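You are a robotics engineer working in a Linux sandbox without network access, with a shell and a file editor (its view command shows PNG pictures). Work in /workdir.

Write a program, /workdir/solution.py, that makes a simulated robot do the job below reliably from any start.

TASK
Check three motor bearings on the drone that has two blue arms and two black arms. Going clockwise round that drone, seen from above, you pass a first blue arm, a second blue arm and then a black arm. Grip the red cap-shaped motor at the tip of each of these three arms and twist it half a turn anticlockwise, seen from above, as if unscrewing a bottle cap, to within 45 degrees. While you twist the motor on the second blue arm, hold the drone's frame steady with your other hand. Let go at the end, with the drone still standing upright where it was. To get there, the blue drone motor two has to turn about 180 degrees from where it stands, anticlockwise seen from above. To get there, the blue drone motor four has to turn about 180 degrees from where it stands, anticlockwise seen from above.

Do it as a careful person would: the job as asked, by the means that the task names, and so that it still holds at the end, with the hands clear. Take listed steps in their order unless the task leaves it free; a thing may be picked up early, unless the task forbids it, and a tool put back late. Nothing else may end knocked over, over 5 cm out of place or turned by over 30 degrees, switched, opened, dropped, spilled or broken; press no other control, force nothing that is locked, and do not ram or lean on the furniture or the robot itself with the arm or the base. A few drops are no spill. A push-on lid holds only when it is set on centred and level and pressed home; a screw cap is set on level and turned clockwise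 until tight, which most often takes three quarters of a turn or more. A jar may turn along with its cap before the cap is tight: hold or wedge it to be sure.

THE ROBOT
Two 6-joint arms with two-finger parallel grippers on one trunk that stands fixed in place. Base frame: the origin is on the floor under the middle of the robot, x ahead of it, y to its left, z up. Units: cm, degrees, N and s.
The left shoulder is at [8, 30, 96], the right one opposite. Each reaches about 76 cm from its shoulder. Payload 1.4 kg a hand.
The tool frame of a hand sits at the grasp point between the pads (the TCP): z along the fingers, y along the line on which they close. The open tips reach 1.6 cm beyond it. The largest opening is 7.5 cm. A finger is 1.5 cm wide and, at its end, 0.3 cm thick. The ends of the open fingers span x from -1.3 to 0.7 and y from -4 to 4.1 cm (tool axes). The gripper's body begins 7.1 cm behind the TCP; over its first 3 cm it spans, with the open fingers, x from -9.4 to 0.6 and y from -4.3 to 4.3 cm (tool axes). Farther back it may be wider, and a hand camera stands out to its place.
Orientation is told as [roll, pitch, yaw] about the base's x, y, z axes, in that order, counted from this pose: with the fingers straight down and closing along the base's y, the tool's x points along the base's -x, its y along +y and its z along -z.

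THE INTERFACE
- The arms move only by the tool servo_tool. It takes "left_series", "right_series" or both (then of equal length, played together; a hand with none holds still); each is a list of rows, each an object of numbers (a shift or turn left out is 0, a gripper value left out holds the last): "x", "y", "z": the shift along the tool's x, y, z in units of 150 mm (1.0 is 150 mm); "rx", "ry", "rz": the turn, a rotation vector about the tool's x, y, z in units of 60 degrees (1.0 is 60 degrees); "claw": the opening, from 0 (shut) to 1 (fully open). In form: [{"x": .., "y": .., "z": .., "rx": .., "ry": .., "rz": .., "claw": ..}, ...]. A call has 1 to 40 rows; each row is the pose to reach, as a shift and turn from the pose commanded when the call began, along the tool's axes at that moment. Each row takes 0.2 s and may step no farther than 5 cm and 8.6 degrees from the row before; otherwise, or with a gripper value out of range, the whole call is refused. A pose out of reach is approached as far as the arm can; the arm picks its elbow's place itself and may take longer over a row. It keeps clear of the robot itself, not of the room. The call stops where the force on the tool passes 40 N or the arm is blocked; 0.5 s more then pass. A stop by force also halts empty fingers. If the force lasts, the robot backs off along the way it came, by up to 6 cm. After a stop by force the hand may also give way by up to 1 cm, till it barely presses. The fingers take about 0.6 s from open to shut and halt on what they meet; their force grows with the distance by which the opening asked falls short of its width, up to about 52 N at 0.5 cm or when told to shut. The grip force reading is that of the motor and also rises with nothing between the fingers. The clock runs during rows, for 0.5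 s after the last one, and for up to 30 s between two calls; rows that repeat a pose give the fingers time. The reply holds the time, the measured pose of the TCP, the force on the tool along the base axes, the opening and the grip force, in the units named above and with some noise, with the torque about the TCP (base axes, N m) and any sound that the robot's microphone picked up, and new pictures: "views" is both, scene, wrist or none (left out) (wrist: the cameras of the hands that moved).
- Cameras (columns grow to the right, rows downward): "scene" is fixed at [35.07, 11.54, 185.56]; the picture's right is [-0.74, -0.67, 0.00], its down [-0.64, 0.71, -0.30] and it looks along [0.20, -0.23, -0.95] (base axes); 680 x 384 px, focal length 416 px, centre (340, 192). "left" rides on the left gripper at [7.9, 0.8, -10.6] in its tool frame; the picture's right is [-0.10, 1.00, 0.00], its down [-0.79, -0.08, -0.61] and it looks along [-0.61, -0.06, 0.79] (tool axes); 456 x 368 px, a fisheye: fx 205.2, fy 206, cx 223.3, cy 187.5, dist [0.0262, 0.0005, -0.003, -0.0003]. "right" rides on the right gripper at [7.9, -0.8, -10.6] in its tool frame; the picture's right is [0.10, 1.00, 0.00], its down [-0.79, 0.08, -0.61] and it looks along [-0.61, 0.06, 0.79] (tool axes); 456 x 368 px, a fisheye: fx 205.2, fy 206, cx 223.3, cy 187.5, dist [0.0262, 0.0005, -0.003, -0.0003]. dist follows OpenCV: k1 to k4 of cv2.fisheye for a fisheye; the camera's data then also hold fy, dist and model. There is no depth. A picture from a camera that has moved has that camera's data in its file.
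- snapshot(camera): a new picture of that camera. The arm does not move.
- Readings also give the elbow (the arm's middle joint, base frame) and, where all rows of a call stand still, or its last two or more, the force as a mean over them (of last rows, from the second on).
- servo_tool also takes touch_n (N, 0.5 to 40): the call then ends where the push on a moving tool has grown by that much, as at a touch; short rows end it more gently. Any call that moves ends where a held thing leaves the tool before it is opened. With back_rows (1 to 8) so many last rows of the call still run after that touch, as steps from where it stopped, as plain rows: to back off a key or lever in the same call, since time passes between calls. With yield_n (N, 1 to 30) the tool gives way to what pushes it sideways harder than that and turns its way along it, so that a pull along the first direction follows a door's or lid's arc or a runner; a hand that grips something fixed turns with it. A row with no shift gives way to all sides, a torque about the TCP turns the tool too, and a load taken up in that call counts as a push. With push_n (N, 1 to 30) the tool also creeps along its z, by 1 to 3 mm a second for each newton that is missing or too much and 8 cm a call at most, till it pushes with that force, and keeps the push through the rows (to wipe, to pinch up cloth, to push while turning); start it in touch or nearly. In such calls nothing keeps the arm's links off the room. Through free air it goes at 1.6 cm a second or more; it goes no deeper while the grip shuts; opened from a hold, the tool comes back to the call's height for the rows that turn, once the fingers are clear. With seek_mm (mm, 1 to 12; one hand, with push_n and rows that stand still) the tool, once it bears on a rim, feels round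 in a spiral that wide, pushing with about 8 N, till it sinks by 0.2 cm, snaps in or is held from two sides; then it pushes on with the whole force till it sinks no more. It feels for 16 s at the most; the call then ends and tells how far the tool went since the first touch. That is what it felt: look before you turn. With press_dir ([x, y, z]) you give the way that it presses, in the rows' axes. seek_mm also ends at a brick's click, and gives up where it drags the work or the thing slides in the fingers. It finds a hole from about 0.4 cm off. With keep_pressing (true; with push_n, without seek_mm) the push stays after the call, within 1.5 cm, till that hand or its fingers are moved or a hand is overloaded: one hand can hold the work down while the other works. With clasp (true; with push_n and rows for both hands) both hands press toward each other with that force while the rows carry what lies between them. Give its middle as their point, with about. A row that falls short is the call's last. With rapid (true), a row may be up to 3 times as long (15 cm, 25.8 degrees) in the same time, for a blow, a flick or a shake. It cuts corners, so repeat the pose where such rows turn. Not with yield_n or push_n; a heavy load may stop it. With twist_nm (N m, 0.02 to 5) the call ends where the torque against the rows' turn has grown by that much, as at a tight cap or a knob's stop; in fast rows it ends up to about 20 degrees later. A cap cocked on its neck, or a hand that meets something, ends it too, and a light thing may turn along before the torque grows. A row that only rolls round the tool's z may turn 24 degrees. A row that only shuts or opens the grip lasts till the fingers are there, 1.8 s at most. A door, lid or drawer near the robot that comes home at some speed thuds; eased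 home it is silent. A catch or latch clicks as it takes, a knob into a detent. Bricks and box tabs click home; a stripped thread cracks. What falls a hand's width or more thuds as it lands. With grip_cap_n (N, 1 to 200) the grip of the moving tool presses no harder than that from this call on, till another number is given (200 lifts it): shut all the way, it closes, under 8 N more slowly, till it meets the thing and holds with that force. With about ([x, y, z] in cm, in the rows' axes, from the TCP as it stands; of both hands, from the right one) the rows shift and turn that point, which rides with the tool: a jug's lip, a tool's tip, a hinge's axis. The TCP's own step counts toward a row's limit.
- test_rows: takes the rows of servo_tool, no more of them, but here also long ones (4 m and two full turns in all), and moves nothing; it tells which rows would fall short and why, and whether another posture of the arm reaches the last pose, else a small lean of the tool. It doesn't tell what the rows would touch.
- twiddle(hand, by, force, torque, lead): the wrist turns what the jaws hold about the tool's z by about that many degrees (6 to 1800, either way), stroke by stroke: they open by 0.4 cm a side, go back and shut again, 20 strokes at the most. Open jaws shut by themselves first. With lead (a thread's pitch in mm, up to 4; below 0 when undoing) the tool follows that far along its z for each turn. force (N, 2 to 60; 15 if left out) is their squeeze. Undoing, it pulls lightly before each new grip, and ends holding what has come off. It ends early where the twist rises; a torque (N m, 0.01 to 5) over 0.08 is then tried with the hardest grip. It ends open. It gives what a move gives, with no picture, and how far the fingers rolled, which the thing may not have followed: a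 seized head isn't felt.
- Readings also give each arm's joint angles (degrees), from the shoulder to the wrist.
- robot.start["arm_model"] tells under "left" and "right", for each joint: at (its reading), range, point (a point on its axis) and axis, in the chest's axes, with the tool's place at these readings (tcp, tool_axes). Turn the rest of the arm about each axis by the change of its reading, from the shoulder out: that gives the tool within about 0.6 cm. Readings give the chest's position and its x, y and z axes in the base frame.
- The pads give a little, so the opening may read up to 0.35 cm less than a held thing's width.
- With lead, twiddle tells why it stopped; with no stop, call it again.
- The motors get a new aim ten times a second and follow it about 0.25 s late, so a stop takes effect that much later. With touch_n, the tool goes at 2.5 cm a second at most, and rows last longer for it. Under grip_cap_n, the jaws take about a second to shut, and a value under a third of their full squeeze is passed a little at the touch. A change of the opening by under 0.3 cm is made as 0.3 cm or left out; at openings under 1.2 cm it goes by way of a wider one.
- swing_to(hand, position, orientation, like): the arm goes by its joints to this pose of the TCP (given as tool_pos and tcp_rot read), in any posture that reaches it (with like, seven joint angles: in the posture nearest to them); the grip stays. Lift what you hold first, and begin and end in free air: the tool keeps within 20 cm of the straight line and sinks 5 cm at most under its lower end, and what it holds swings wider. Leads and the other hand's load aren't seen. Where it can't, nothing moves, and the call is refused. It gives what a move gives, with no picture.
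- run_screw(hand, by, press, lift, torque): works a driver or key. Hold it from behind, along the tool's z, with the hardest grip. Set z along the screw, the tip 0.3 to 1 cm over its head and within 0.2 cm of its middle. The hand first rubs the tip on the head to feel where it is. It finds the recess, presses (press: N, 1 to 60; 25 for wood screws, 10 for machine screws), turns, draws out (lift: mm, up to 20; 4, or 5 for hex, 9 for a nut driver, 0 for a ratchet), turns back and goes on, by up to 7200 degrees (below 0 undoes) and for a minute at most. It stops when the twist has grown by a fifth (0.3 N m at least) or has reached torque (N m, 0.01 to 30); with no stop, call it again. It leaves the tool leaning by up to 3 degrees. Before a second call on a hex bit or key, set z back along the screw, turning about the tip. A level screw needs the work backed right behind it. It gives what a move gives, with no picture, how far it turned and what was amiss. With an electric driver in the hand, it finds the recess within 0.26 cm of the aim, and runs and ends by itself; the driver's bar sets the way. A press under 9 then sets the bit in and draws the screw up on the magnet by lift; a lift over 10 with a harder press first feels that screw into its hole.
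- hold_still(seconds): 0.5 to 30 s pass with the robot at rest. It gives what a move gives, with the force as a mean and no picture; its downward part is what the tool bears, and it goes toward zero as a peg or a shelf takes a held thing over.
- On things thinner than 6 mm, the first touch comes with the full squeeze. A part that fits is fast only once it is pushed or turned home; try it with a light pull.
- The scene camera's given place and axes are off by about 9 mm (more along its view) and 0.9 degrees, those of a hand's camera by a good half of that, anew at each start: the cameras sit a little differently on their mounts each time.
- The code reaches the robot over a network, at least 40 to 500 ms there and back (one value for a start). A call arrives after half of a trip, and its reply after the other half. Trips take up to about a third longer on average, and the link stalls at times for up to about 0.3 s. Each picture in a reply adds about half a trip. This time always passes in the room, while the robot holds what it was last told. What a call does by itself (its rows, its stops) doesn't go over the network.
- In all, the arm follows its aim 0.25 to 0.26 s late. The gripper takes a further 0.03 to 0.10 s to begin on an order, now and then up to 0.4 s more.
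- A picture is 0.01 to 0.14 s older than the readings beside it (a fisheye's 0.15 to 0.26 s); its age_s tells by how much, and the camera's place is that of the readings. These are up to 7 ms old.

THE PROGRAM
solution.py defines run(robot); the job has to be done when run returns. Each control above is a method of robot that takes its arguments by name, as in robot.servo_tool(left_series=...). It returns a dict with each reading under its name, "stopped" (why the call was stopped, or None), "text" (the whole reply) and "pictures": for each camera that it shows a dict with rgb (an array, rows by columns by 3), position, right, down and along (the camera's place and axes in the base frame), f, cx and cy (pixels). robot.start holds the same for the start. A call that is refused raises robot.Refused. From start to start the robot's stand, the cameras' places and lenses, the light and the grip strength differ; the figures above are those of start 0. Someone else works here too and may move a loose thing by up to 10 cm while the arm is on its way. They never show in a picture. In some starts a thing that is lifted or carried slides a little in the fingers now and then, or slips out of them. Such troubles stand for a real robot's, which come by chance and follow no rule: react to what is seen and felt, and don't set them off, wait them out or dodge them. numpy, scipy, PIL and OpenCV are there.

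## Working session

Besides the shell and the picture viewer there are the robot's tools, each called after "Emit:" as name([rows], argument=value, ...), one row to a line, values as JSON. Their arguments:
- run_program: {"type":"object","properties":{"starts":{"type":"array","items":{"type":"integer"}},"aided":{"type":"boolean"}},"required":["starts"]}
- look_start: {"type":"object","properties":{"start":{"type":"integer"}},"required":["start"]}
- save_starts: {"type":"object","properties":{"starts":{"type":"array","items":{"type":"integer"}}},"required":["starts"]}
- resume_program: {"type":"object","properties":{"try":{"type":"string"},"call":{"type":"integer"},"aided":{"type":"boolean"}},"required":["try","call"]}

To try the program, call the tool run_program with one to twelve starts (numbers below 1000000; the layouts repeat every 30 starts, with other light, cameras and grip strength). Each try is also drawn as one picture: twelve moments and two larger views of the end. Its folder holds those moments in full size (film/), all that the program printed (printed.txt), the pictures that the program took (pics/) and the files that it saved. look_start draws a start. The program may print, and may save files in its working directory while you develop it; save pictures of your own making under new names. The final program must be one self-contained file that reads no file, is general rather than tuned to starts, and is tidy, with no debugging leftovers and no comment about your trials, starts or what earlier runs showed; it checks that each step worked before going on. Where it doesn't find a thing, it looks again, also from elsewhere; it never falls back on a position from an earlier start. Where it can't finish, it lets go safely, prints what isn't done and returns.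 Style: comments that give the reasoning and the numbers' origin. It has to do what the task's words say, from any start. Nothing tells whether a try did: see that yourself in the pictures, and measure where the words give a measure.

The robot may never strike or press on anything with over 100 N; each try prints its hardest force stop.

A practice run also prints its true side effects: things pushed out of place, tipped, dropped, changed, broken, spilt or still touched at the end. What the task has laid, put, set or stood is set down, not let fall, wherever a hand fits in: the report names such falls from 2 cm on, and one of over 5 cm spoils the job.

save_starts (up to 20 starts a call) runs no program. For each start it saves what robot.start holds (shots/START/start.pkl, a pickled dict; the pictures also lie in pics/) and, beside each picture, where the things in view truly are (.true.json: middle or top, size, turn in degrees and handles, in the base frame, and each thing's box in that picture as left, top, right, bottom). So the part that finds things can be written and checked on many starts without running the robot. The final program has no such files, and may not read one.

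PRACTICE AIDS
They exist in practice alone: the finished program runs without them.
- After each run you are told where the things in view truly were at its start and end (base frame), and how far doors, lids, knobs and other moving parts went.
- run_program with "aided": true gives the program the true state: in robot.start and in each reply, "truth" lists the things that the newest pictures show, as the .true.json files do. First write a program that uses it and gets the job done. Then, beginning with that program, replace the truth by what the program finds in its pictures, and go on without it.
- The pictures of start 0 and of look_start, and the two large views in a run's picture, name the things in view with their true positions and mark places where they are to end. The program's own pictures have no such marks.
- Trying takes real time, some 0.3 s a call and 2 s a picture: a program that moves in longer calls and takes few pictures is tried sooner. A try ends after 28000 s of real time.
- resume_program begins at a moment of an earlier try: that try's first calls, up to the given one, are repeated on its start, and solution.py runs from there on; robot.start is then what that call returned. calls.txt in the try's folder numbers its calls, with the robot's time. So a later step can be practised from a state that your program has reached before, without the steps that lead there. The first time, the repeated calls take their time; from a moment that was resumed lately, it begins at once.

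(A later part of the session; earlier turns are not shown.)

View /workdir/pics/m0.png

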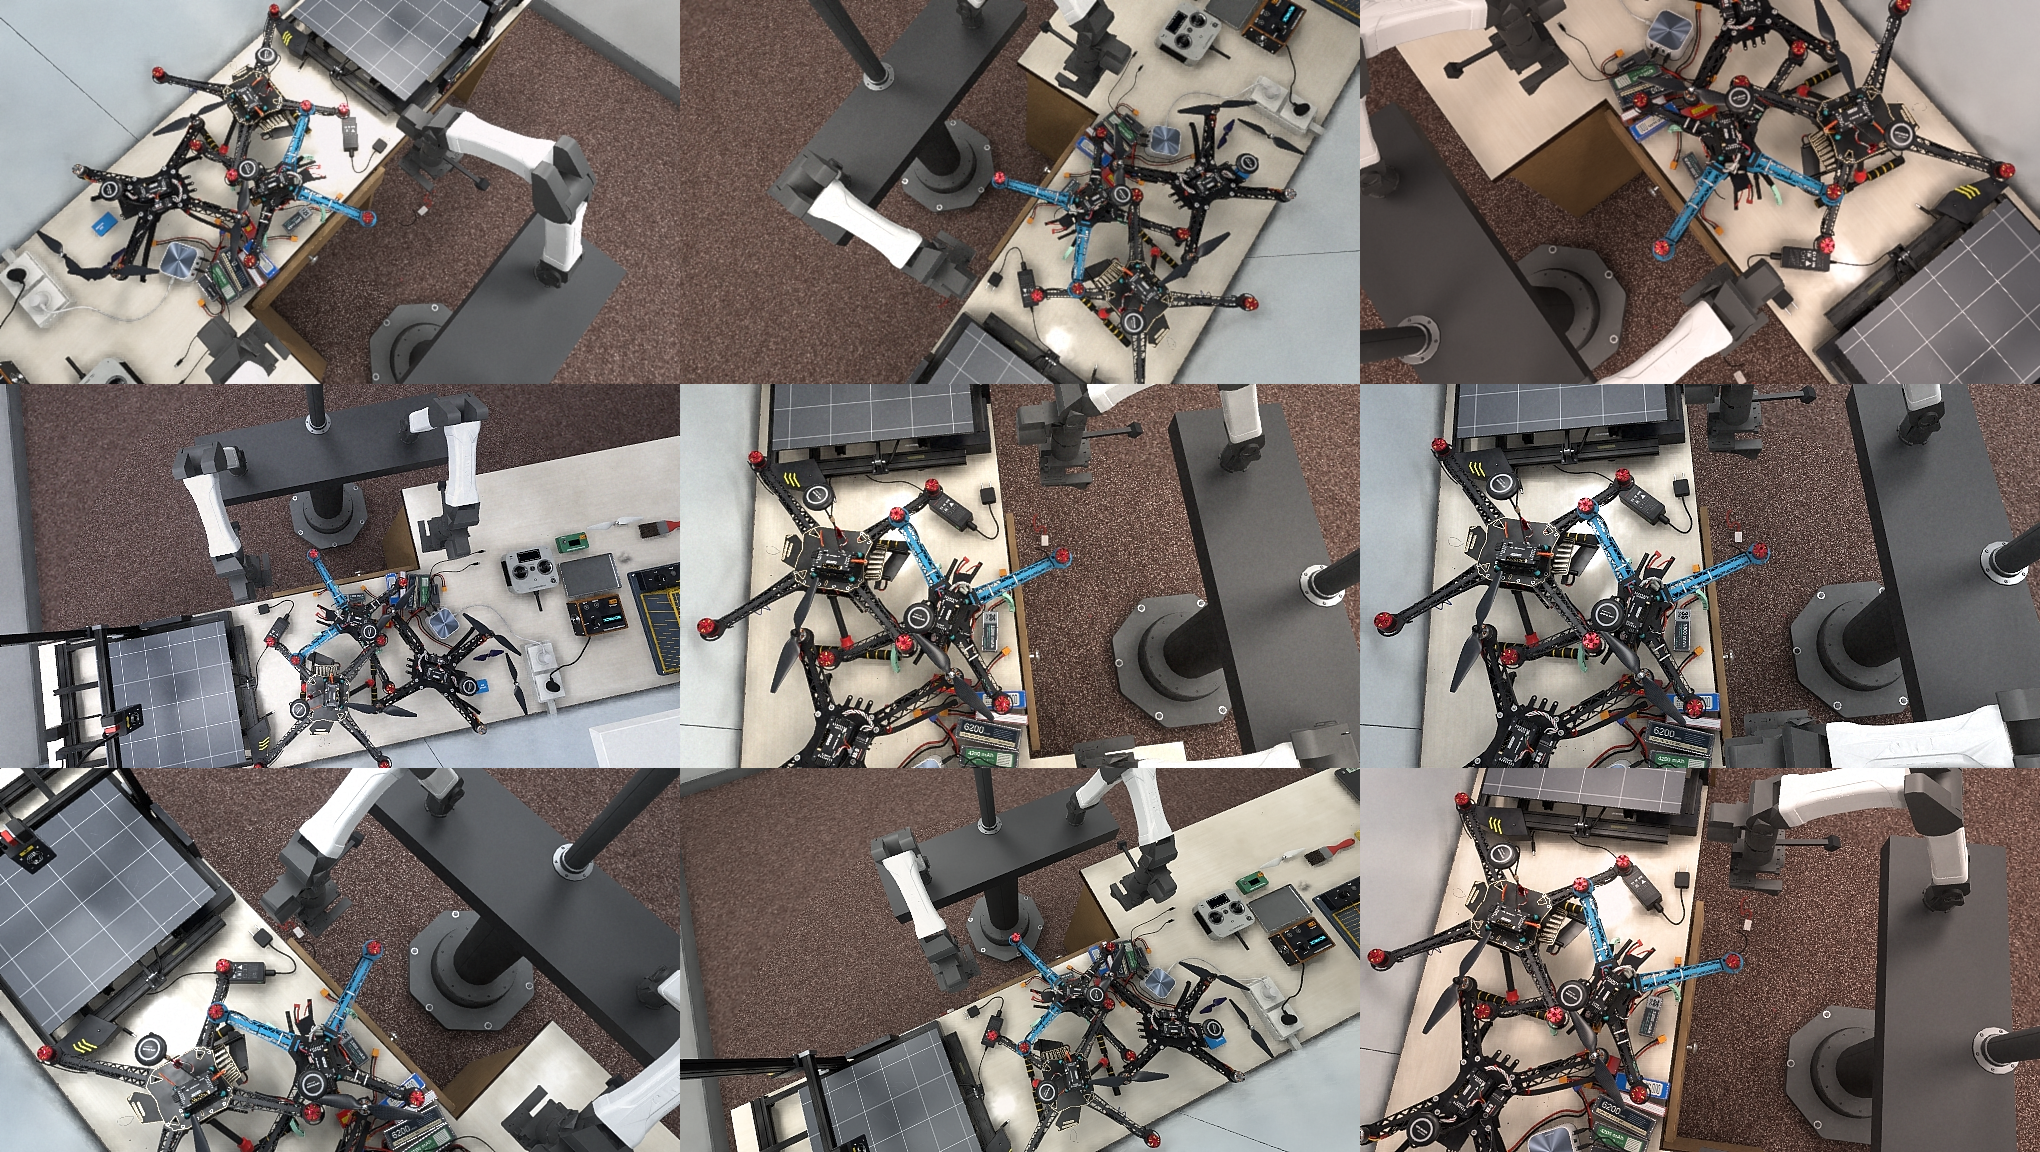

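View /workdir/pics/m18.png

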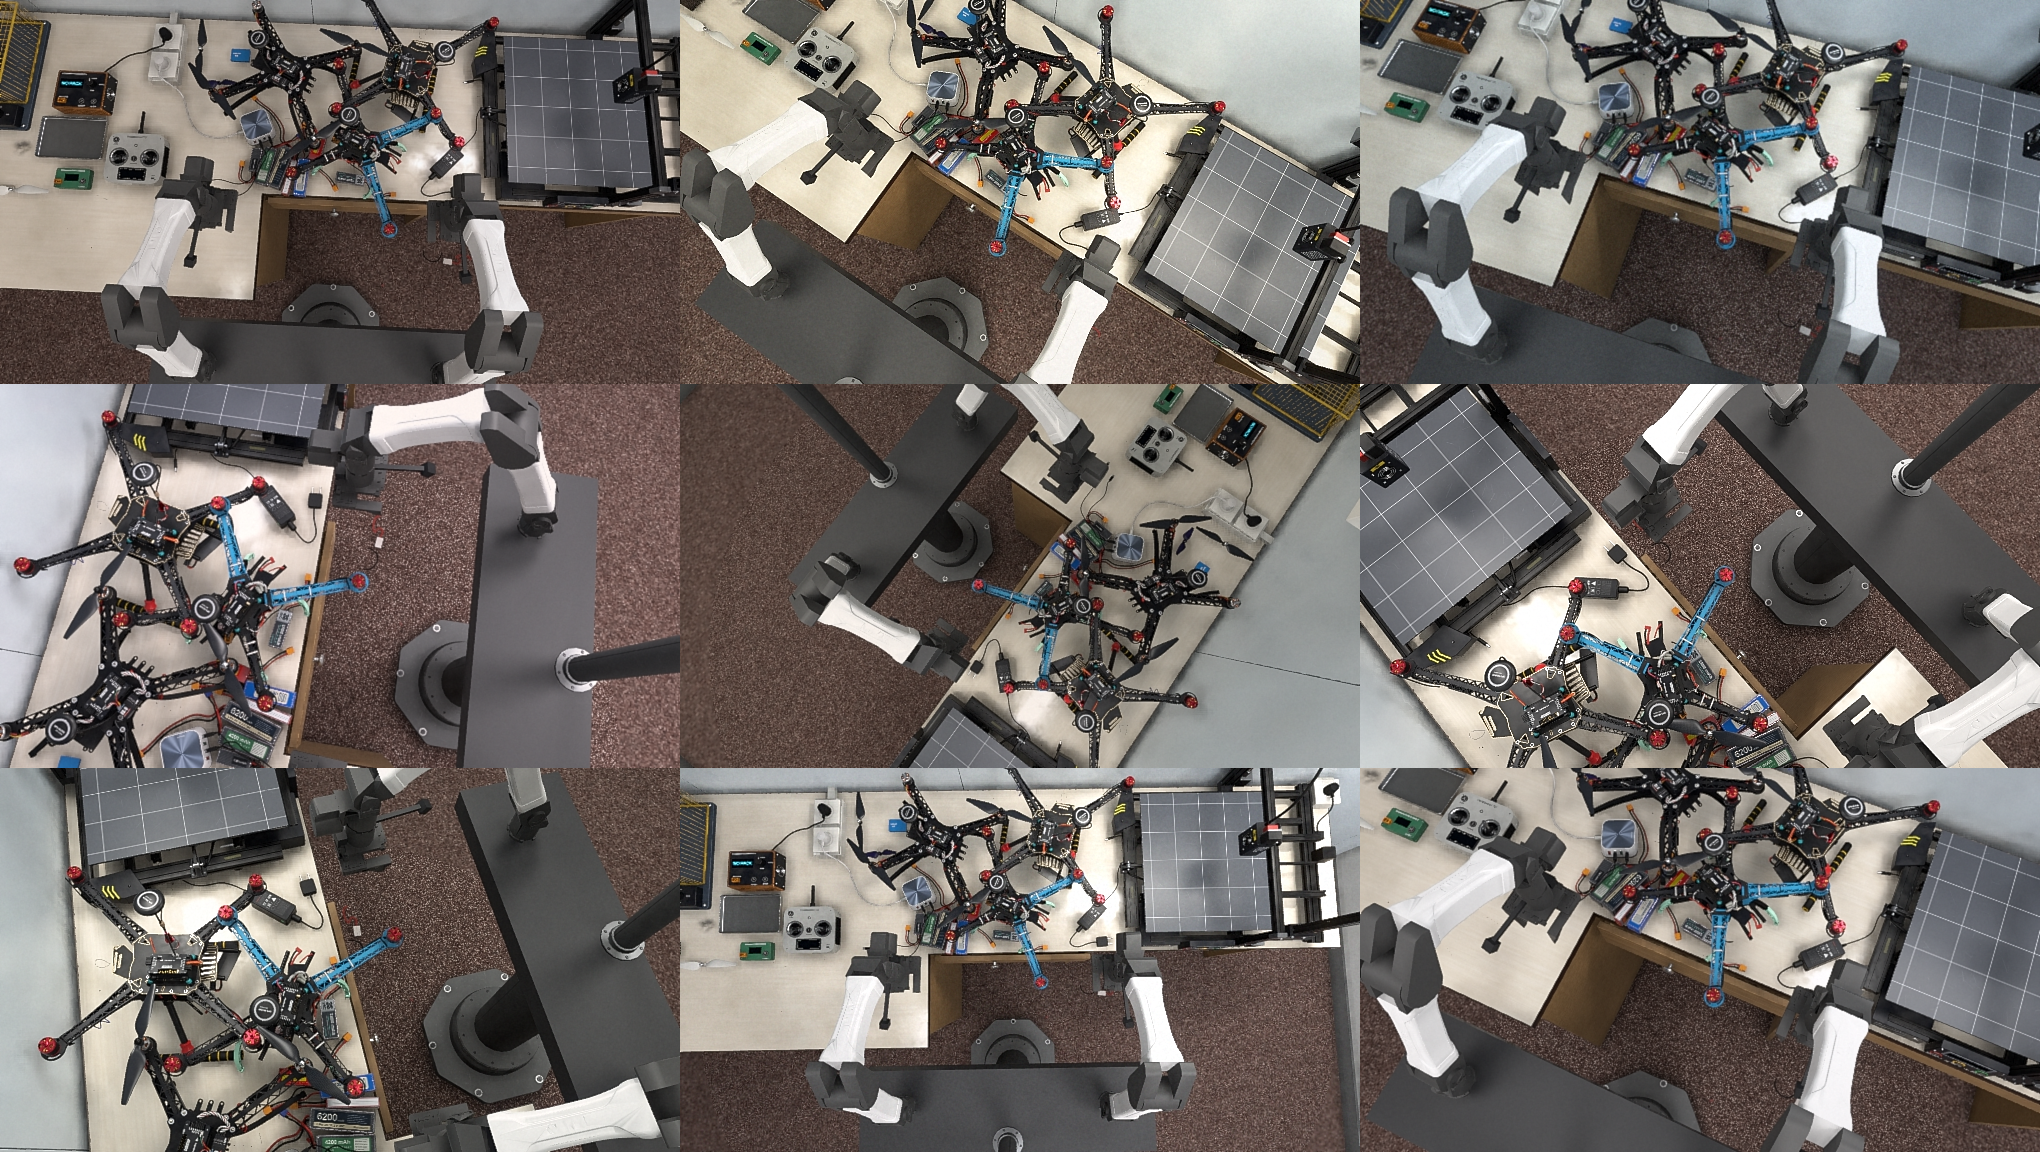

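```bash
mkdir -p /workdir/dev; cd /workdir/dev; cat > kin.py <<'EOF'
import numpy as np, pickle
from scipy.spatial.transform import Rotation as Rot
R0=np.diag([-1.,1.,-1.])
def rpy2R(rpy): return Rot.from_euler('xyz',rpy,degrees=True).as_matrix()@R0
def R2rpy(R): return Rot.from_matrix(R@R0).as_euler('xyz',degrees=True)
def rotv(axis,deg): return Rot.from_rotvec(np.asarray(axis,float)*np.radians(deg)).as_matrix()
J=[0,1,3,4,5,6]
class Arm:
    def __init__(s,start,side):
        m=start['arm_model'][side]; c=np.array(start['chest position'])
        s.at=np.array(m['at'])[J]; s.rng=np.array(m['range'])[J]
        s.pt=np.array(m['point'])[J]+c; s.ax=np.array(m['axis'])[J]; s.ax/=np.linalg.norm(s.ax,axis=1)[:,None]
        s.tcp=np.array(m['tcp'])+c; s.R=np.array(m['tool_axes']).T
    def fk(s,q):
        R=np.eye(3); t=np.zeros(3); P=[];A=[]
        for i in range(6):
            p=R@s.pt[i]+t; a=R@s.ax[i]; P.append(p);A.append(a)
            Q=rotv(a,q[i]-s.at[i]); R=Q@R; t=Q@(t-p)+p
        return R@s.tcp+t,R@s.R,np.array(P),np.array(A)
    def ik(s,p,R,q=None,it=60):
        q=s.at.copy() if q is None else np.array(q,float)
        for _ in range(it):
            pp,RR,P,A=s.fk(q)
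            e=np.r_[p-pp,20*Rot.from_matrix(R@RR.T).as_rotvec()]
            if np.linalg.norm(e)<0.02: break
            Jm=np.r_[np.cross(A,pp-P).T,20*A.T]
            d=np.linalg.solve(Jm.T@Jm+1.0*np.eye(6),Jm.T@e)
            d=np.degrees(d); d*=min(1,20/np.abs(d).max())
            q=np.clip(q+d,s.rng[:,0],s.rng[:,1])
        return q,np.linalg.norm(e)
def load(i): return pickle.load(open(f'/workdir/shots/{i}/start.pkl','rb'))
def grip_R(axis,yaw,lean):
    # lean: fingers tipped forward from the axis; yaw: heading of the fingers
    axis=np.array(axis,float); axis/=np.linalg.norm(axis)
    v=np.cross([0,0,1],axis); T=Rot.from_rotvec(v/max(np.linalg.norm(v),1e-9)*np.arccos(axis[2])).as_matrix()
    return T@rotv([0,0,1],yaw)@rotv([0,1,0],-lean)@R0
EOF
cat > reach.py <<'EOF'
from kin import *
s=load(0); ax=[-0.02,0.11,0.99]
for side,name,ps in [('right','four',[(77.7,-21.4,92.7),(72.7,-21.4,92.7),(72.7,-16.4,92.7)]),('left','two',[(61,16.2,88.2),(56,11.2,88.2),(56,21.2,88.2)]),('right','one',[(46.7,-10.1,90.8),(41.7,-5.1,90.8)]),('left','one',[(46.7,-10.1,90.8),(41.7,-15.1,90.8)])]:
    a=Arm(s,side)
    for p in ps:
        print(side,name,p)
        for lean in range(0,100,10):
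            row='';q=None
            for yaw in range(-150,151,10):
                q1,e=a.ik(np.array(p),grip_R(ax,yaw,lean),[0,60,60,20,90,0],40)
                row+=('#' if q1[2]>25 else '+') if e<0.1 else '.'
                if yaw==0: row+='|'
            print('  %2d'%lean,row)
EOF
python3 reach.py
```

```text
right four (77.7, -21.4, 92.7)
   0 ................|...............
  10 ................|...............
  20 ................|...............
  30 ................|...............
  40 ................|...............
  50 ................|...............
  60 ................|...............
  70 .............+##|##+............
  80 ............####|####...........
  90 ............####|####...........
right four (72.7, -21.4, 92.7)
   0 ................|...............
  10 ................|...............
  20 ................|...............
  30 ................|...............
  40 ................|...............
  50 ................|...............
  60 ............+###|####...........
  70 ...........#####|#####..........
  80 ..........######|######.........
  90 ..........######|######.........
right four (72.7, -16.4, 92.7)
   0 ................|...............
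  10 ................|...............
  20 ................|...............
  30 ................|...............
  40 ................|...............
  50 ................|...............
  60 .............+##|###+...........
  70 ............####|#####..........
  80 ...........#####|######.........
  90 ...........#####|######.........
left two (61, 16.2, 88.2)
   0 ................|...............
  10 ................|...............
  20 ................|...............
  30 ........+#######|####...........
  40 .......+########|#####..........
  50 .......#########|#####..........
  60 .......#########|#####..........
  70 .......#########|#####+.........
  80 .......#########|#####+.........
  90 ........########|#####..........
left two (56, 11.2, 88.2)
   0 .##.............|.........#.....
  10 ................|...............
  20 ......+#########|#####..........
  30 ......##########|#####+.........
  40 .....+##########|######.........
  50 .....+##########|######.........
  60 ......##########|#####+.........
  70 ......##########|#####..........
  80 ......##########|#####..........
  90 ........########|#####..........
left two (56, 21.2, 88.2)
   0 ..#####.........|.......####....
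  10 ...#############|###########....
  20 .....###########|########.......
  30 ......##########|########.......
  40 ......##########|#######........
  50 ......##########|#######........
  60 ......##########|#######........
  70 .......#########|#######........
  80 .......#########|######.........
  90 ...............#|######.........
right one (46.7, -10.1, 90.8)
   0 ......#######...|.......########
  10 ......##########|##############.
  20 ........########|#############..
  30 .........#######|############...
  40 .........#######|###########....
  50 ..........######|###########....
  60 ..........######|###########....
  70 ..........######|##########.....
  80 ...........#####|##########.....
  90 ..............##|#########......
right one (41.7, -5.1, 90.8)
   0 .......#########|#....##########
  10 .......#########|###############
  20 ........########|##############.
  30 .........#######|#############..
  40 ..........######|############...
  50 ..........######|############...
  60 ...........#####|############...
  70 ...........#####|###########....
  80 ............####|###########....
  90 ..............##|##########.....
left one (46.7, -10.1, 90.8)
   0 ................|...............
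  10 ................|...............
  20 ................|...............
  30 .....+##########|+..............
  40 ....+###########|##.............
  50 ....############|##.............
  60 ....############|##.............
  70 ....############|##.............
  80 ....############|##.............
  90 .....###########|##.............
left one (41.7, -15.1, 90.8)
   0 ................|...............
  10 ................|...............
  20 ................|...............
  30 .....###########|...............
  40 ....############|#..............
  50 ...#############|#..............
  60 ...#############|#+.............
  70 ...#############|##.............
  80 ...#############|##.............
  90 ....############|##.............
```

```bash
cd /workdir; cat > dev/base.py <<'EOF'
import numpy as np, pickle
from scipy.spatial.transform import Rotation as Rot
np.set_printoptions(precision=2,suppress=True,linewidth=200)
R0=np.diag([-1.,1.,-1.])
def rpy2R(rpy): return Rot.from_euler('xyz',rpy,degrees=True).as_matrix()@R0
def R2rpy(R): return Rot.from_matrix(R@R0).as_euler('xyz',degrees=True)
def rotv(axis,deg): return Rot.from_rotvec(np.asarray(axis,float)*np.radians(deg)).as_matrix()
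def grip_R(axis,yaw,lean):
    axis=np.array(axis,float); axis/=np.linalg.norm(axis)
    v=np.cross([0,0,1],axis); T=Rot.from_rotvec(v/max(np.linalg.norm(v),1e-9)*np.arccos(axis[2])).as_matrix()
    return T@rotv([0,0,1],yaw)@rotv([0,1,0],-lean)@R0
LOG=[]
class Rig:
    def __init__(s,robot):
        s.robot=robot; s.r=robot.start; LOG.append(('start',s.r))
    def pose(s,h): return np.array(s.r[h+'_tool_pos']),rpy2R(s.r[h+'_tcp_rot'])
    def call(s,tag,**kw):
        s.r=s.robot.servo_tool(**kw); LOG.append((tag,s.r)); return s.r
    def move(s,h,p,R,claw=None,step=3.,views='none',tag='',hold=1,**kw):
        p0,Q=s.pose(h); d=Q.T@(np.array(p)-p0); w=np.degrees(Rot.from_matrix(Q.T@R).as_rotvec())
        n=int(max(1,np.ceil(max(np.linalg.norm(d)/step,np.linalg.norm(w)/(step*1.7)))))
        rows=[]
        for k in list(range(1,n+1))+[n]*hold:
            a=d*k/n/15; b=w*k/n/60
            row=dict(x=a[0],y=a[1],z=a[2],rx=b[0],ry=b[1],rz=b[2])
            if claw is not None: row['claw']=claw
            rows.append({k:float(v) for k,v in row.items()})
        r=s.call(tag,**{h+'_series':rows},views=views,**kw)
        p1,Q1=s.pose(h)
        print(tag,h,'t',r['t'],'err',p1-p,'rot',np.degrees(Rot.from_matrix(Q1@R.T).as_rotvec()),'F',r[h+'_contact_force'],'w',r[h+'_gripper_width'],'q',r[h+'_joint angles'],r['stopped'])
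        return r
    def snap(s,c,tag=''):
        r=s.robot.snapshot(camera=c); LOG.append((tag,r)); return r
def dump(): pickle.dump(LOG,open('log.pkl','wb'))
EOF
cat dev/base.py > solution.py; cat >> solution.py <<'EOF'
def run(robot):
    g=Rig(robot); T={x['name']:x for x in robot.start['truth']} if isinstance(robot.start['truth'],list) else None
    print(type(robot.start['truth']))
    m1,m2,m4=[np.array(T['blue drone motor '+n]['centre']) for n in('one','two','four')]
    ax=[-0.02,0.11,0.99]
    try:
        g.move('right',[40,-30,104],R0,tag='up')
        g.move('left',[40,30,104],R0,tag='up')
        for p,yaw,lean in [(m1+[0,0,10],20,10),(m1+[0,0,5],20,10),(m1+[0,0,3],20,10),(m1+[0,0,12],20,10),(m4+[-14,-2,14],8,50),(m4+[-6,-1,10],8,65),(m4+[-3,0,7],0,70),(m4+[-3,0,4],0,70),(m4+[-3,0,4],-20,70),(m4+[-10,0,12],0,70)]:
            g.move('right',p,grip_R(ax,yaw,lean),tag='r',views='wrist')
        g.move('right',[40,-30,104],R0,tag='up')
        for p,yaw,lean in [(m2+[-8,3,15],-20,20),(m2+[-3,1,10],-20,35),(m2+[0,0,5],-20,35),(m2+[0,-6,12],-30,45),(m2+[-5,-10,12],-30,35),(m2+[-10,-20,14],-45,35)]:
            g.move('left',p,grip_R(ax,yaw,lean),tag='l',views='wrist')
        r=g.snap('left'); print(r.keys(), r['text'])
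    finally: dump()
EOF
```

```text
(no output)
```

Emit:
run_program(starts=[0], aided=true)

```text
start 0: the program ran to its end; ended at 32 s after 20 calls; force stops 0; side effects: none; picture: runs/003_start0/film.png
truly, at the start (base frame, cm): blue-armed drone middle [69.4, -2.8, 88.0], turned -90.0 degrees; blue drone motor one middle [46.7, -10.1, 90.8], turned to -0.0 degrees (shut 0.0, open 360.0); blue drone motor two middle [61.0, 16.2, 88.2], turned to 0.0 degrees (shut 0.0, open 360.0); blue drone motor four middle [77.7, -21.4, 92.7], turned to -0.0 degrees (shut 0.0, open 360.0); long usb cable middle [59.8, 33.1, 77.9]; two-pin plug middle [60.0, -32.7, 76.7], turned -86.0 degrees; adapter cord middle [60.0, -24.4, 76.6]; small battery red lead middle [61.5, 31.4, 76.4]; small battery black lead middle [61.9, 31.3, 76.5]; short usb cable middle [62.8, 32.3, 77.5]; slim battery middle [61.6, 17.9, 77.7], turned 168.0 degrees; long cable small plug middle [55.0, 48.9, 76.3], turned 0.0 degrees; green-label battery middle [64.8, 25.2, 77.5], turned 168.0 degrees; short cable small plug middle [59.0, 45.9, 76.3], turned 0.0 degrees; grey battery plug middle [58.3, -12.6, 76.4], turned -177.0 degrees; big battery middle [64.5, 20.6, 77.8], turned 162.0 degrees
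truly, at the end (base frame, cm): blue-armed drone middle [69.4, -2.8, 88.0], turned -90.0 degrees; blue drone motor one middle [46.7, -10.1, 90.8], turned to -0.0 degrees (shut 0.0, open 360.0); blue drone motor two middle [61.0, 16.2, 88.2], turned to 0.0 degrees (shut 0.0, open 360.0); blue drone motor four middle [77.7, -21.4, 92.7], turned to -0.0 degrees (shut 0.0, open 360.0); silver-nut propeller middle [69.4, 10.5, 92.2], turned -90.0 degrees; black drone motor one middle [69.4, 10.5, 90.0], turned to -0.0 degrees (shut 0.0, open 360.0); grey battery black lead middle [58.8, -7.4, 76.6]; grey battery red lead middle [59.4, -7.5, 76.6]; grey battery middle [62.3, 0.1, 77.0], turned 83.0 degrees; skid drone motor one middle [76.8, 4.7, 95.3], turned to 0.0 degrees (shut 0.0, open 360.0); grey battery plug middle [58.3, -12.6, 76.4], turned -177.0 degrees; red battery plug middle [59.6, 4.5, 76.4], turned -56.0 degrees; black pigtail lead middle [64.7, -3.8, 76.2]; skid drone motor three middle [70.9, -28.2, 90.1], turned to 0.0 degrees (shut 0.0, open 360.0); red battery black lead middle [64.1, 8.1, 76.6]; pigtail plug middle [68.4, 1.3, 76.5], turned 43.0 degrees
truly, parts that move: blue drone motor one turns from 0 (shut) to 360 (open) degrees: -0 at the start, -0 to -0 on the way, -0 at the end; blue drone motor two turns from 0 (shut) to 360 (open) degrees: 0 at the start, 0 to 0 on the way, 0 at the end; blue drone motor four turns from 0 (shut) to 360 (open) degrees: -0 at the start, -0 to -0 on the way, -0 at the end; skid drone motor three turns from 0 (shut) to 360 (open) degrees: 0 at the start, 0 to 0 on the way, 0 at the end; black drone motor one turns from 0 (shut) to 360 (open) degrees: -0 at the start, -0 to -0 on the way, -0 at the end; skid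 drone motor one turns from 0 (shut) to 360 (open) degrees: 0 at the start, 0 to 0 on the way, 0 at the end
2 -2.98] rot [ 0.3 -0.6 -0.3] F [-0.7, 0.1, 0.0] w 7.51 q [0.1, 25.2, 0.0, 66.6, 87.6, 90.3, -0.1] None
r right t 4.9 err [-2.73 -9.67 -0.28] rot [  3.97   2.83 -10.1 ] F [-6.5, -1.9, -4.2] w 7.51 q [15.6, 33.2, 0.0, 54.9, 84.9, 92.5, 5.3] None
r right t 6.6 err [-0.26  0.15 -0.19] rot [0.65 0.31 0.16] F [-12.2, -7.3, -5.0] w 7.51 q [28.1, 48.2, 0.0, 41.0, 82.8, 96.7, 7.0] None
r right t 7.7 err [-1.02 -0.62 -0.79] rot [-2.07  3.23 -0.05] F [4.7, 2.8, -0.2] w 7.51 q [28.1, 48.4, 0.0, 47.0, 80.5, 97.7, 7.0] None
r right t 8.8 err [ 1.3   0.68 -6.41] rot [ 1.52 -3.32 -0.01] F [6.1, 3.1, 1.7] w 7.51 q [28.2, 49.7, 0.0, 36.4, 82.2, 97.8, 7.1] None
r right t 11.3 err [-1.85 -0.81 -0.54] rot [-2.52  5.34 -0.28] F [-6.2, -1.2, -5.1] w 7.51 q [8.1, 40.9, 0.0, 39.0, 55.2, 95.6, -6.0] None
r right t 13.2 err [0.29 0.17 0.58] rot [-0.25 -0.76 -0.06] F [-9.0, -1.6, -2.4] w 7.51 q [7.8, 46.7, 0.0, 50.5, 16.6, 92.8, -6.2] None
r right t 14.5 err [-0.02 -0.25 -0.05] rot [-0.05  0.25  0.61] F [-5.0, -0.7, 0.5] w 7.51 q [9.7, 52.6, 0.0, 52.2, 4.5, 100.6, -3.0] None
r right t 15.6 err [0.25 0.08 0.6 ] rot [ 0.19 -0.72 -0.18] F [-3.9, -0.8, 1.7] w 7.51 q [10.1, 53.6, 0.0, 56.4, -1.6, 101.8, -2.5] None
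r right t 17.3 err [ 0.12 -0.08 -0.31] rot [-0.02 -0.31 -0.12] F [-10.1, -3.5, -1.0] w 7.51 q [14.6, 60.7, 0.0, 45.6, 3.8, 124.8, 6.1] None
r right t 19.0 err [ 0.35  0.36 -0.9 ] rot [ 0.24  1.08 -0.18] F [9.3, 2.5, 1.2] w 7.51 q [11.8, 34.2, 0.0, 73.5, 2.7, 103.2, -1.6] None
up right t 22.3 err [4.84 1.1  0.46] rot [ -1.04 -13.2    0.37] F [1.3, -0.2, 0.8] w 7.51 q [2.0, 27.7, 0.0, 54.0, 85.1, 91.4, 1.5] None
l left t 24.3 err [0.14 0.46 0.21] rot [-0.12 -0.54  0.99] F [-4.5, 1.2, -1.6] w 7.51 q [9.9, 48.2, 0.0, 23.1, 85.9, 81.3, -6.4] None
l left t 25.8 err [-0.01 -0.19 -1.04] rot [ 0.4   1.5  -0.63] F [8.6, -0.8, 2.2] w 7.51 q [11.2, 37.3, 0.0, 61.8, 45.0, 79.9, -4.2] None
l left t 27.1 err [-0.39 -0.01  0.84] rot [-0.27 -0.29 -0.26] F [-4.8, 1.9, -1.3] w 7.51 q [11.5, 42.6, 0.0, 60.9, 38.6, 80.0, -3.5] None
l left t 28.7 err [ 0.34 -0.04 -1.14] rot [0.19 0.94 0.49] F [10.9, -3.0, 2.5] w 7.51 q [16.4, 40.7, 0.0, 57.7, 34.5, 76.8, -5.0] None
l left t 30.2 err [-0.11 -0.17  0.74] rot [-0.34 -1.05 -0.77] F [-2.1, 1.8, -1.2] w 7.51 q [23.3, 39.7, 0.0, 50.8, 49.7, 81.5, -2.9] None
l left t 31.9 err [0.11 0.13 0.56] rot [-0.34 -0.49  0.83] F [-4.8, 2.4, -2.8] w 7.51 q [34.5, 45.1, 0.0, 37.4, 57.4, 80.9, -5.2] None
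dict_keys(['stopped', 'text', 'taken', 'truth', 'pictures']) taken
```

```bash
cd /workdir; ls runs/003_start0 runs/003_start0/pics runs/003_start0/film; head -3 runs/003_start0/printed.txt; cat runs/003_start0/calls.txt | head -30; cat > dev/sheet.py <<'EOF'
import sys,glob
from PIL import Image,ImageDraw
def sheet(files,out,cols=4,scale=1):
    ims=[Image.open(f).convert('RGB') for f in files]
    w=max(i.width for i in ims);h=max(i.height for i in ims)
    w=int(w*scale);h=int(h*scale)
    W=Image.new('RGB',(w*cols,h*((len(ims)+cols-1)//cols)))
    for j,(i,f) in enumerate(zip(ims,files)):
        i=i.resize((int(i.width*scale),int(i.height*scale)),Image.LANCZOS)
        ImageDraw.Draw(i).text((3,3),f.split('/')[-1],fill=(255,255,0))
        W.paste(i,((j%cols)*w,(j//cols)*h))
    W.save(out)
if __name__=='__main__':
    sheet(sys.argv[4:],sys.argv[1],int(sys.argv[2]),float(sys.argv[3]))
EOF
python3 dev/sheet.py pics/a.png 4 1 $(ls runs/003_start0/pics/*.png | grep -v 000_ | head -16)
```

```text
runs/003_start0:
calls.txt
film
film.png
log.pkl
pics
printed.txt
solution.py

runs/003_start0/film:
00_0s.png
01_7s.png
02_7s.png
03_13s.png
04_13s.png
05_19s.png
06_19s.png
07_24s.png
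08_24s.png
09_30s.png
10_30s.png
11_32s.png

runs/003_start0/pics:
000_left.json
000_left.png
000_right.json
000_right.png
000_scene.json
000_scene.png
003_right.json
003_right.png
004_right.json
004_right.png
006_right.json
006_right.png
007_right.json
007_right.png
008_right.json
008_right.png
009_right.json
009_right.png
011_right.json
011_right.png
012_right.json
012_right.png
013_right.json
013_right.png
014_right.json
014_right.png
017_left.json
017_left.png
019_left.json
019_left.png
020_left.json
020_left.png
021_left.json
021_left.png
022_left.json
022_left.png
024_left.json
024_left.png
025_left.json
025_left.png
<class 'list'>
up right t 1.6 err [ 0.4  -0.19 -3.  ] rot [-0.3  -2.4  -0.01] F [-6.6, -0.1, -3.8] w 7.51 q [-0.1, 24.9, 0.0, 66.9, 85.8, 90.3, -0.2] None
up left t 3.2 err [-0.2   0.02 -2.98] rot [ 0.3 -0.6 -0.3] F [-0.7, 0.1, 0.0] w 7.51 q [0.1, 25.2, 0.0, 66.6, 87.6, 90.3, -0.1] None
1 1.6 s servo_tool
2 3.2 s servo_tool
3 4.9 s servo_tool
4 6.6 s servo_tool
5 7.7 s servo_tool
6 8.8 s servo_tool
7 11.3 s servo_tool
8 13.2 s servo_tool
9 14.5 s servo_tool
10 15.6 s servo_tool
11 17.3 s servo_tool
12 19.0 s servo_tool
13 22.3 s servo_tool
14 24.3 s servo_tool
15 25.8 s servo_tool
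16 27.1 s servo_tool
17 28.7 s servo_tool
18 30.2 s servo_tool
19 31.9 s servo_tool
20 32.1 s snapshot
```

View /workdir/pics/a.png

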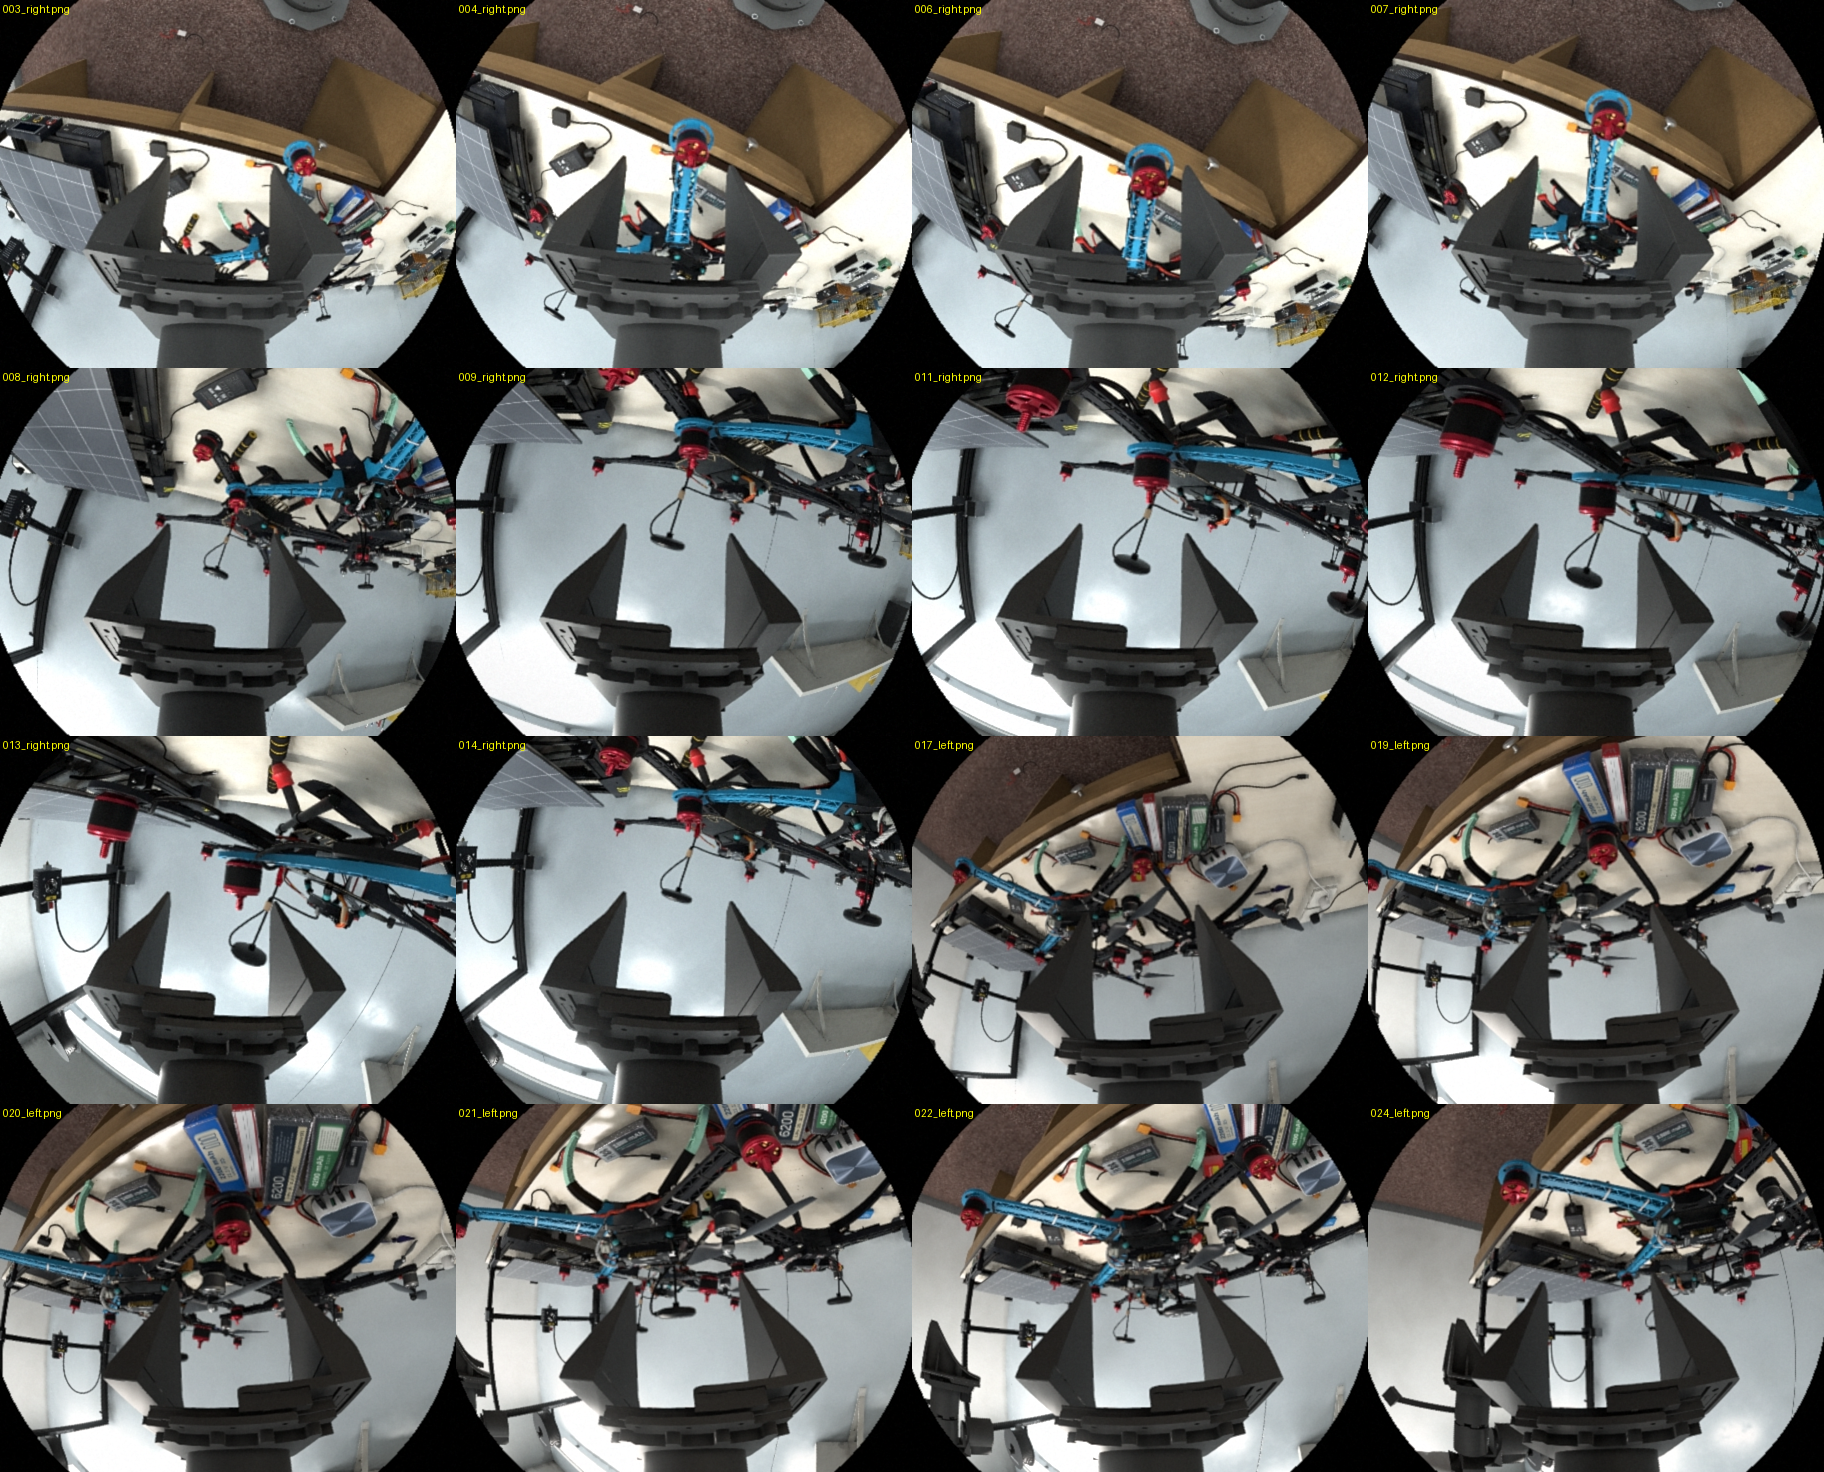

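View /workdir/runs/003_start0/film.png

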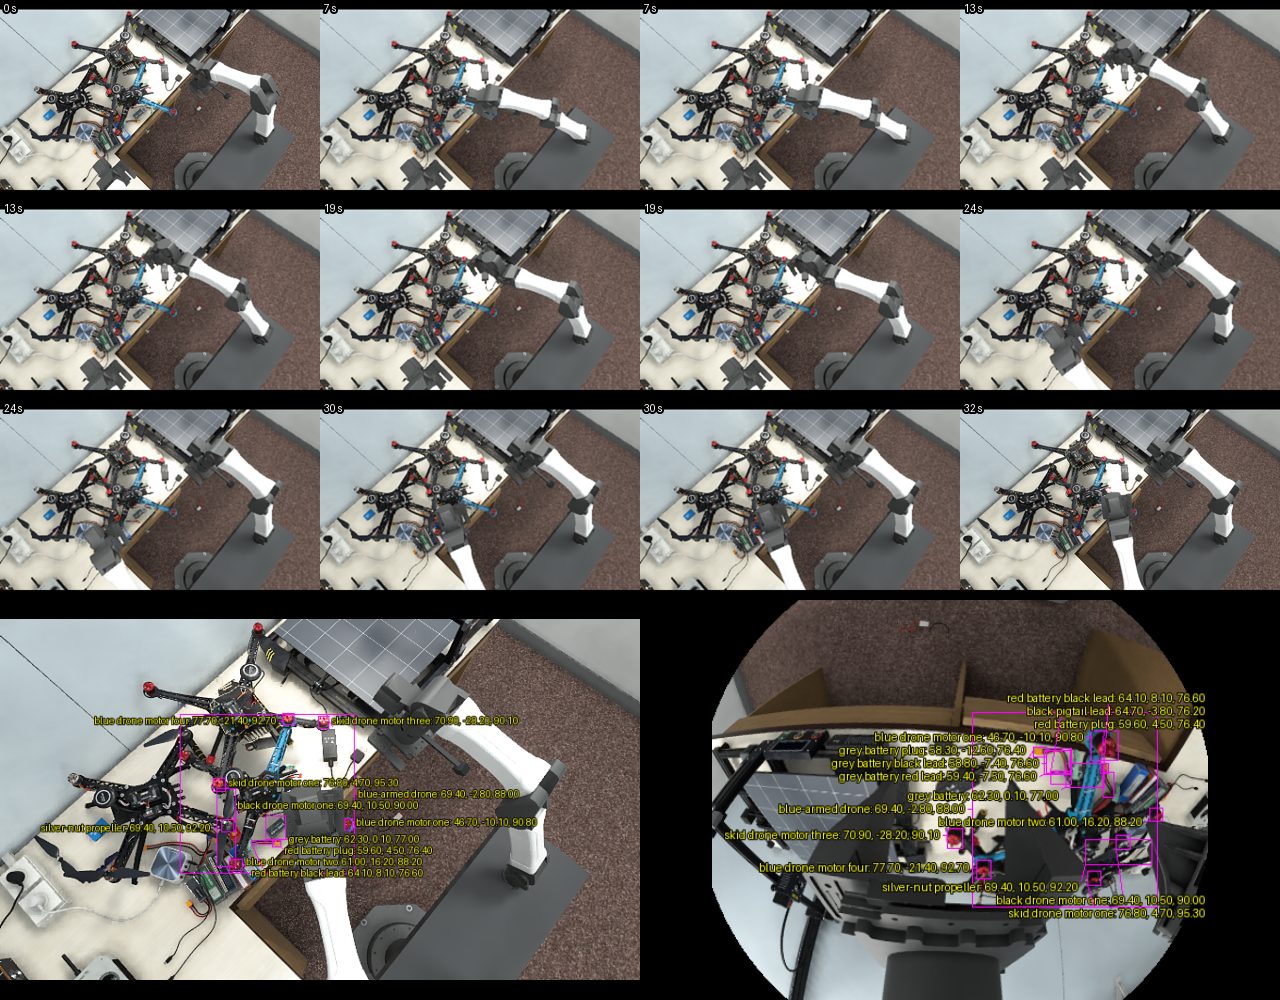

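```bash
cd /workdir; python3 -c "
from PIL import Image
P='runs/003_start0/pics/'
L=[('006_right',(240,175)),('007_right',(240,120)),('012_right',(105,65)),('012_right',(230,130)),('013_right',(112,80)),('013_right',(242,140)),('020_left',(232,125)),('021_left',(305,45))]
W=Image.new('RGB',(1600,800))
for j,(f,(u,v)) in enumerate(L):
    W.paste(Image.open(P+f+'.png').crop((u-50,v-50,u+50,v+50)).rotate(180).resize((400,400),Image.BICUBIC),((j%4)*400,(j//4)*400))
W.save('pics/a.png')
W=Image.new('RGB',(1824,736))
for j,f in enumerate(['021_left','022_left']):
    W.paste(Image.open(P+f+'.png').crop((100,0,404,245)).rotate(180).resize((912,735),Image.BICUBIC),(j*912,0))
W.save('pics/b.png')
"
```

```text
(no output)
```

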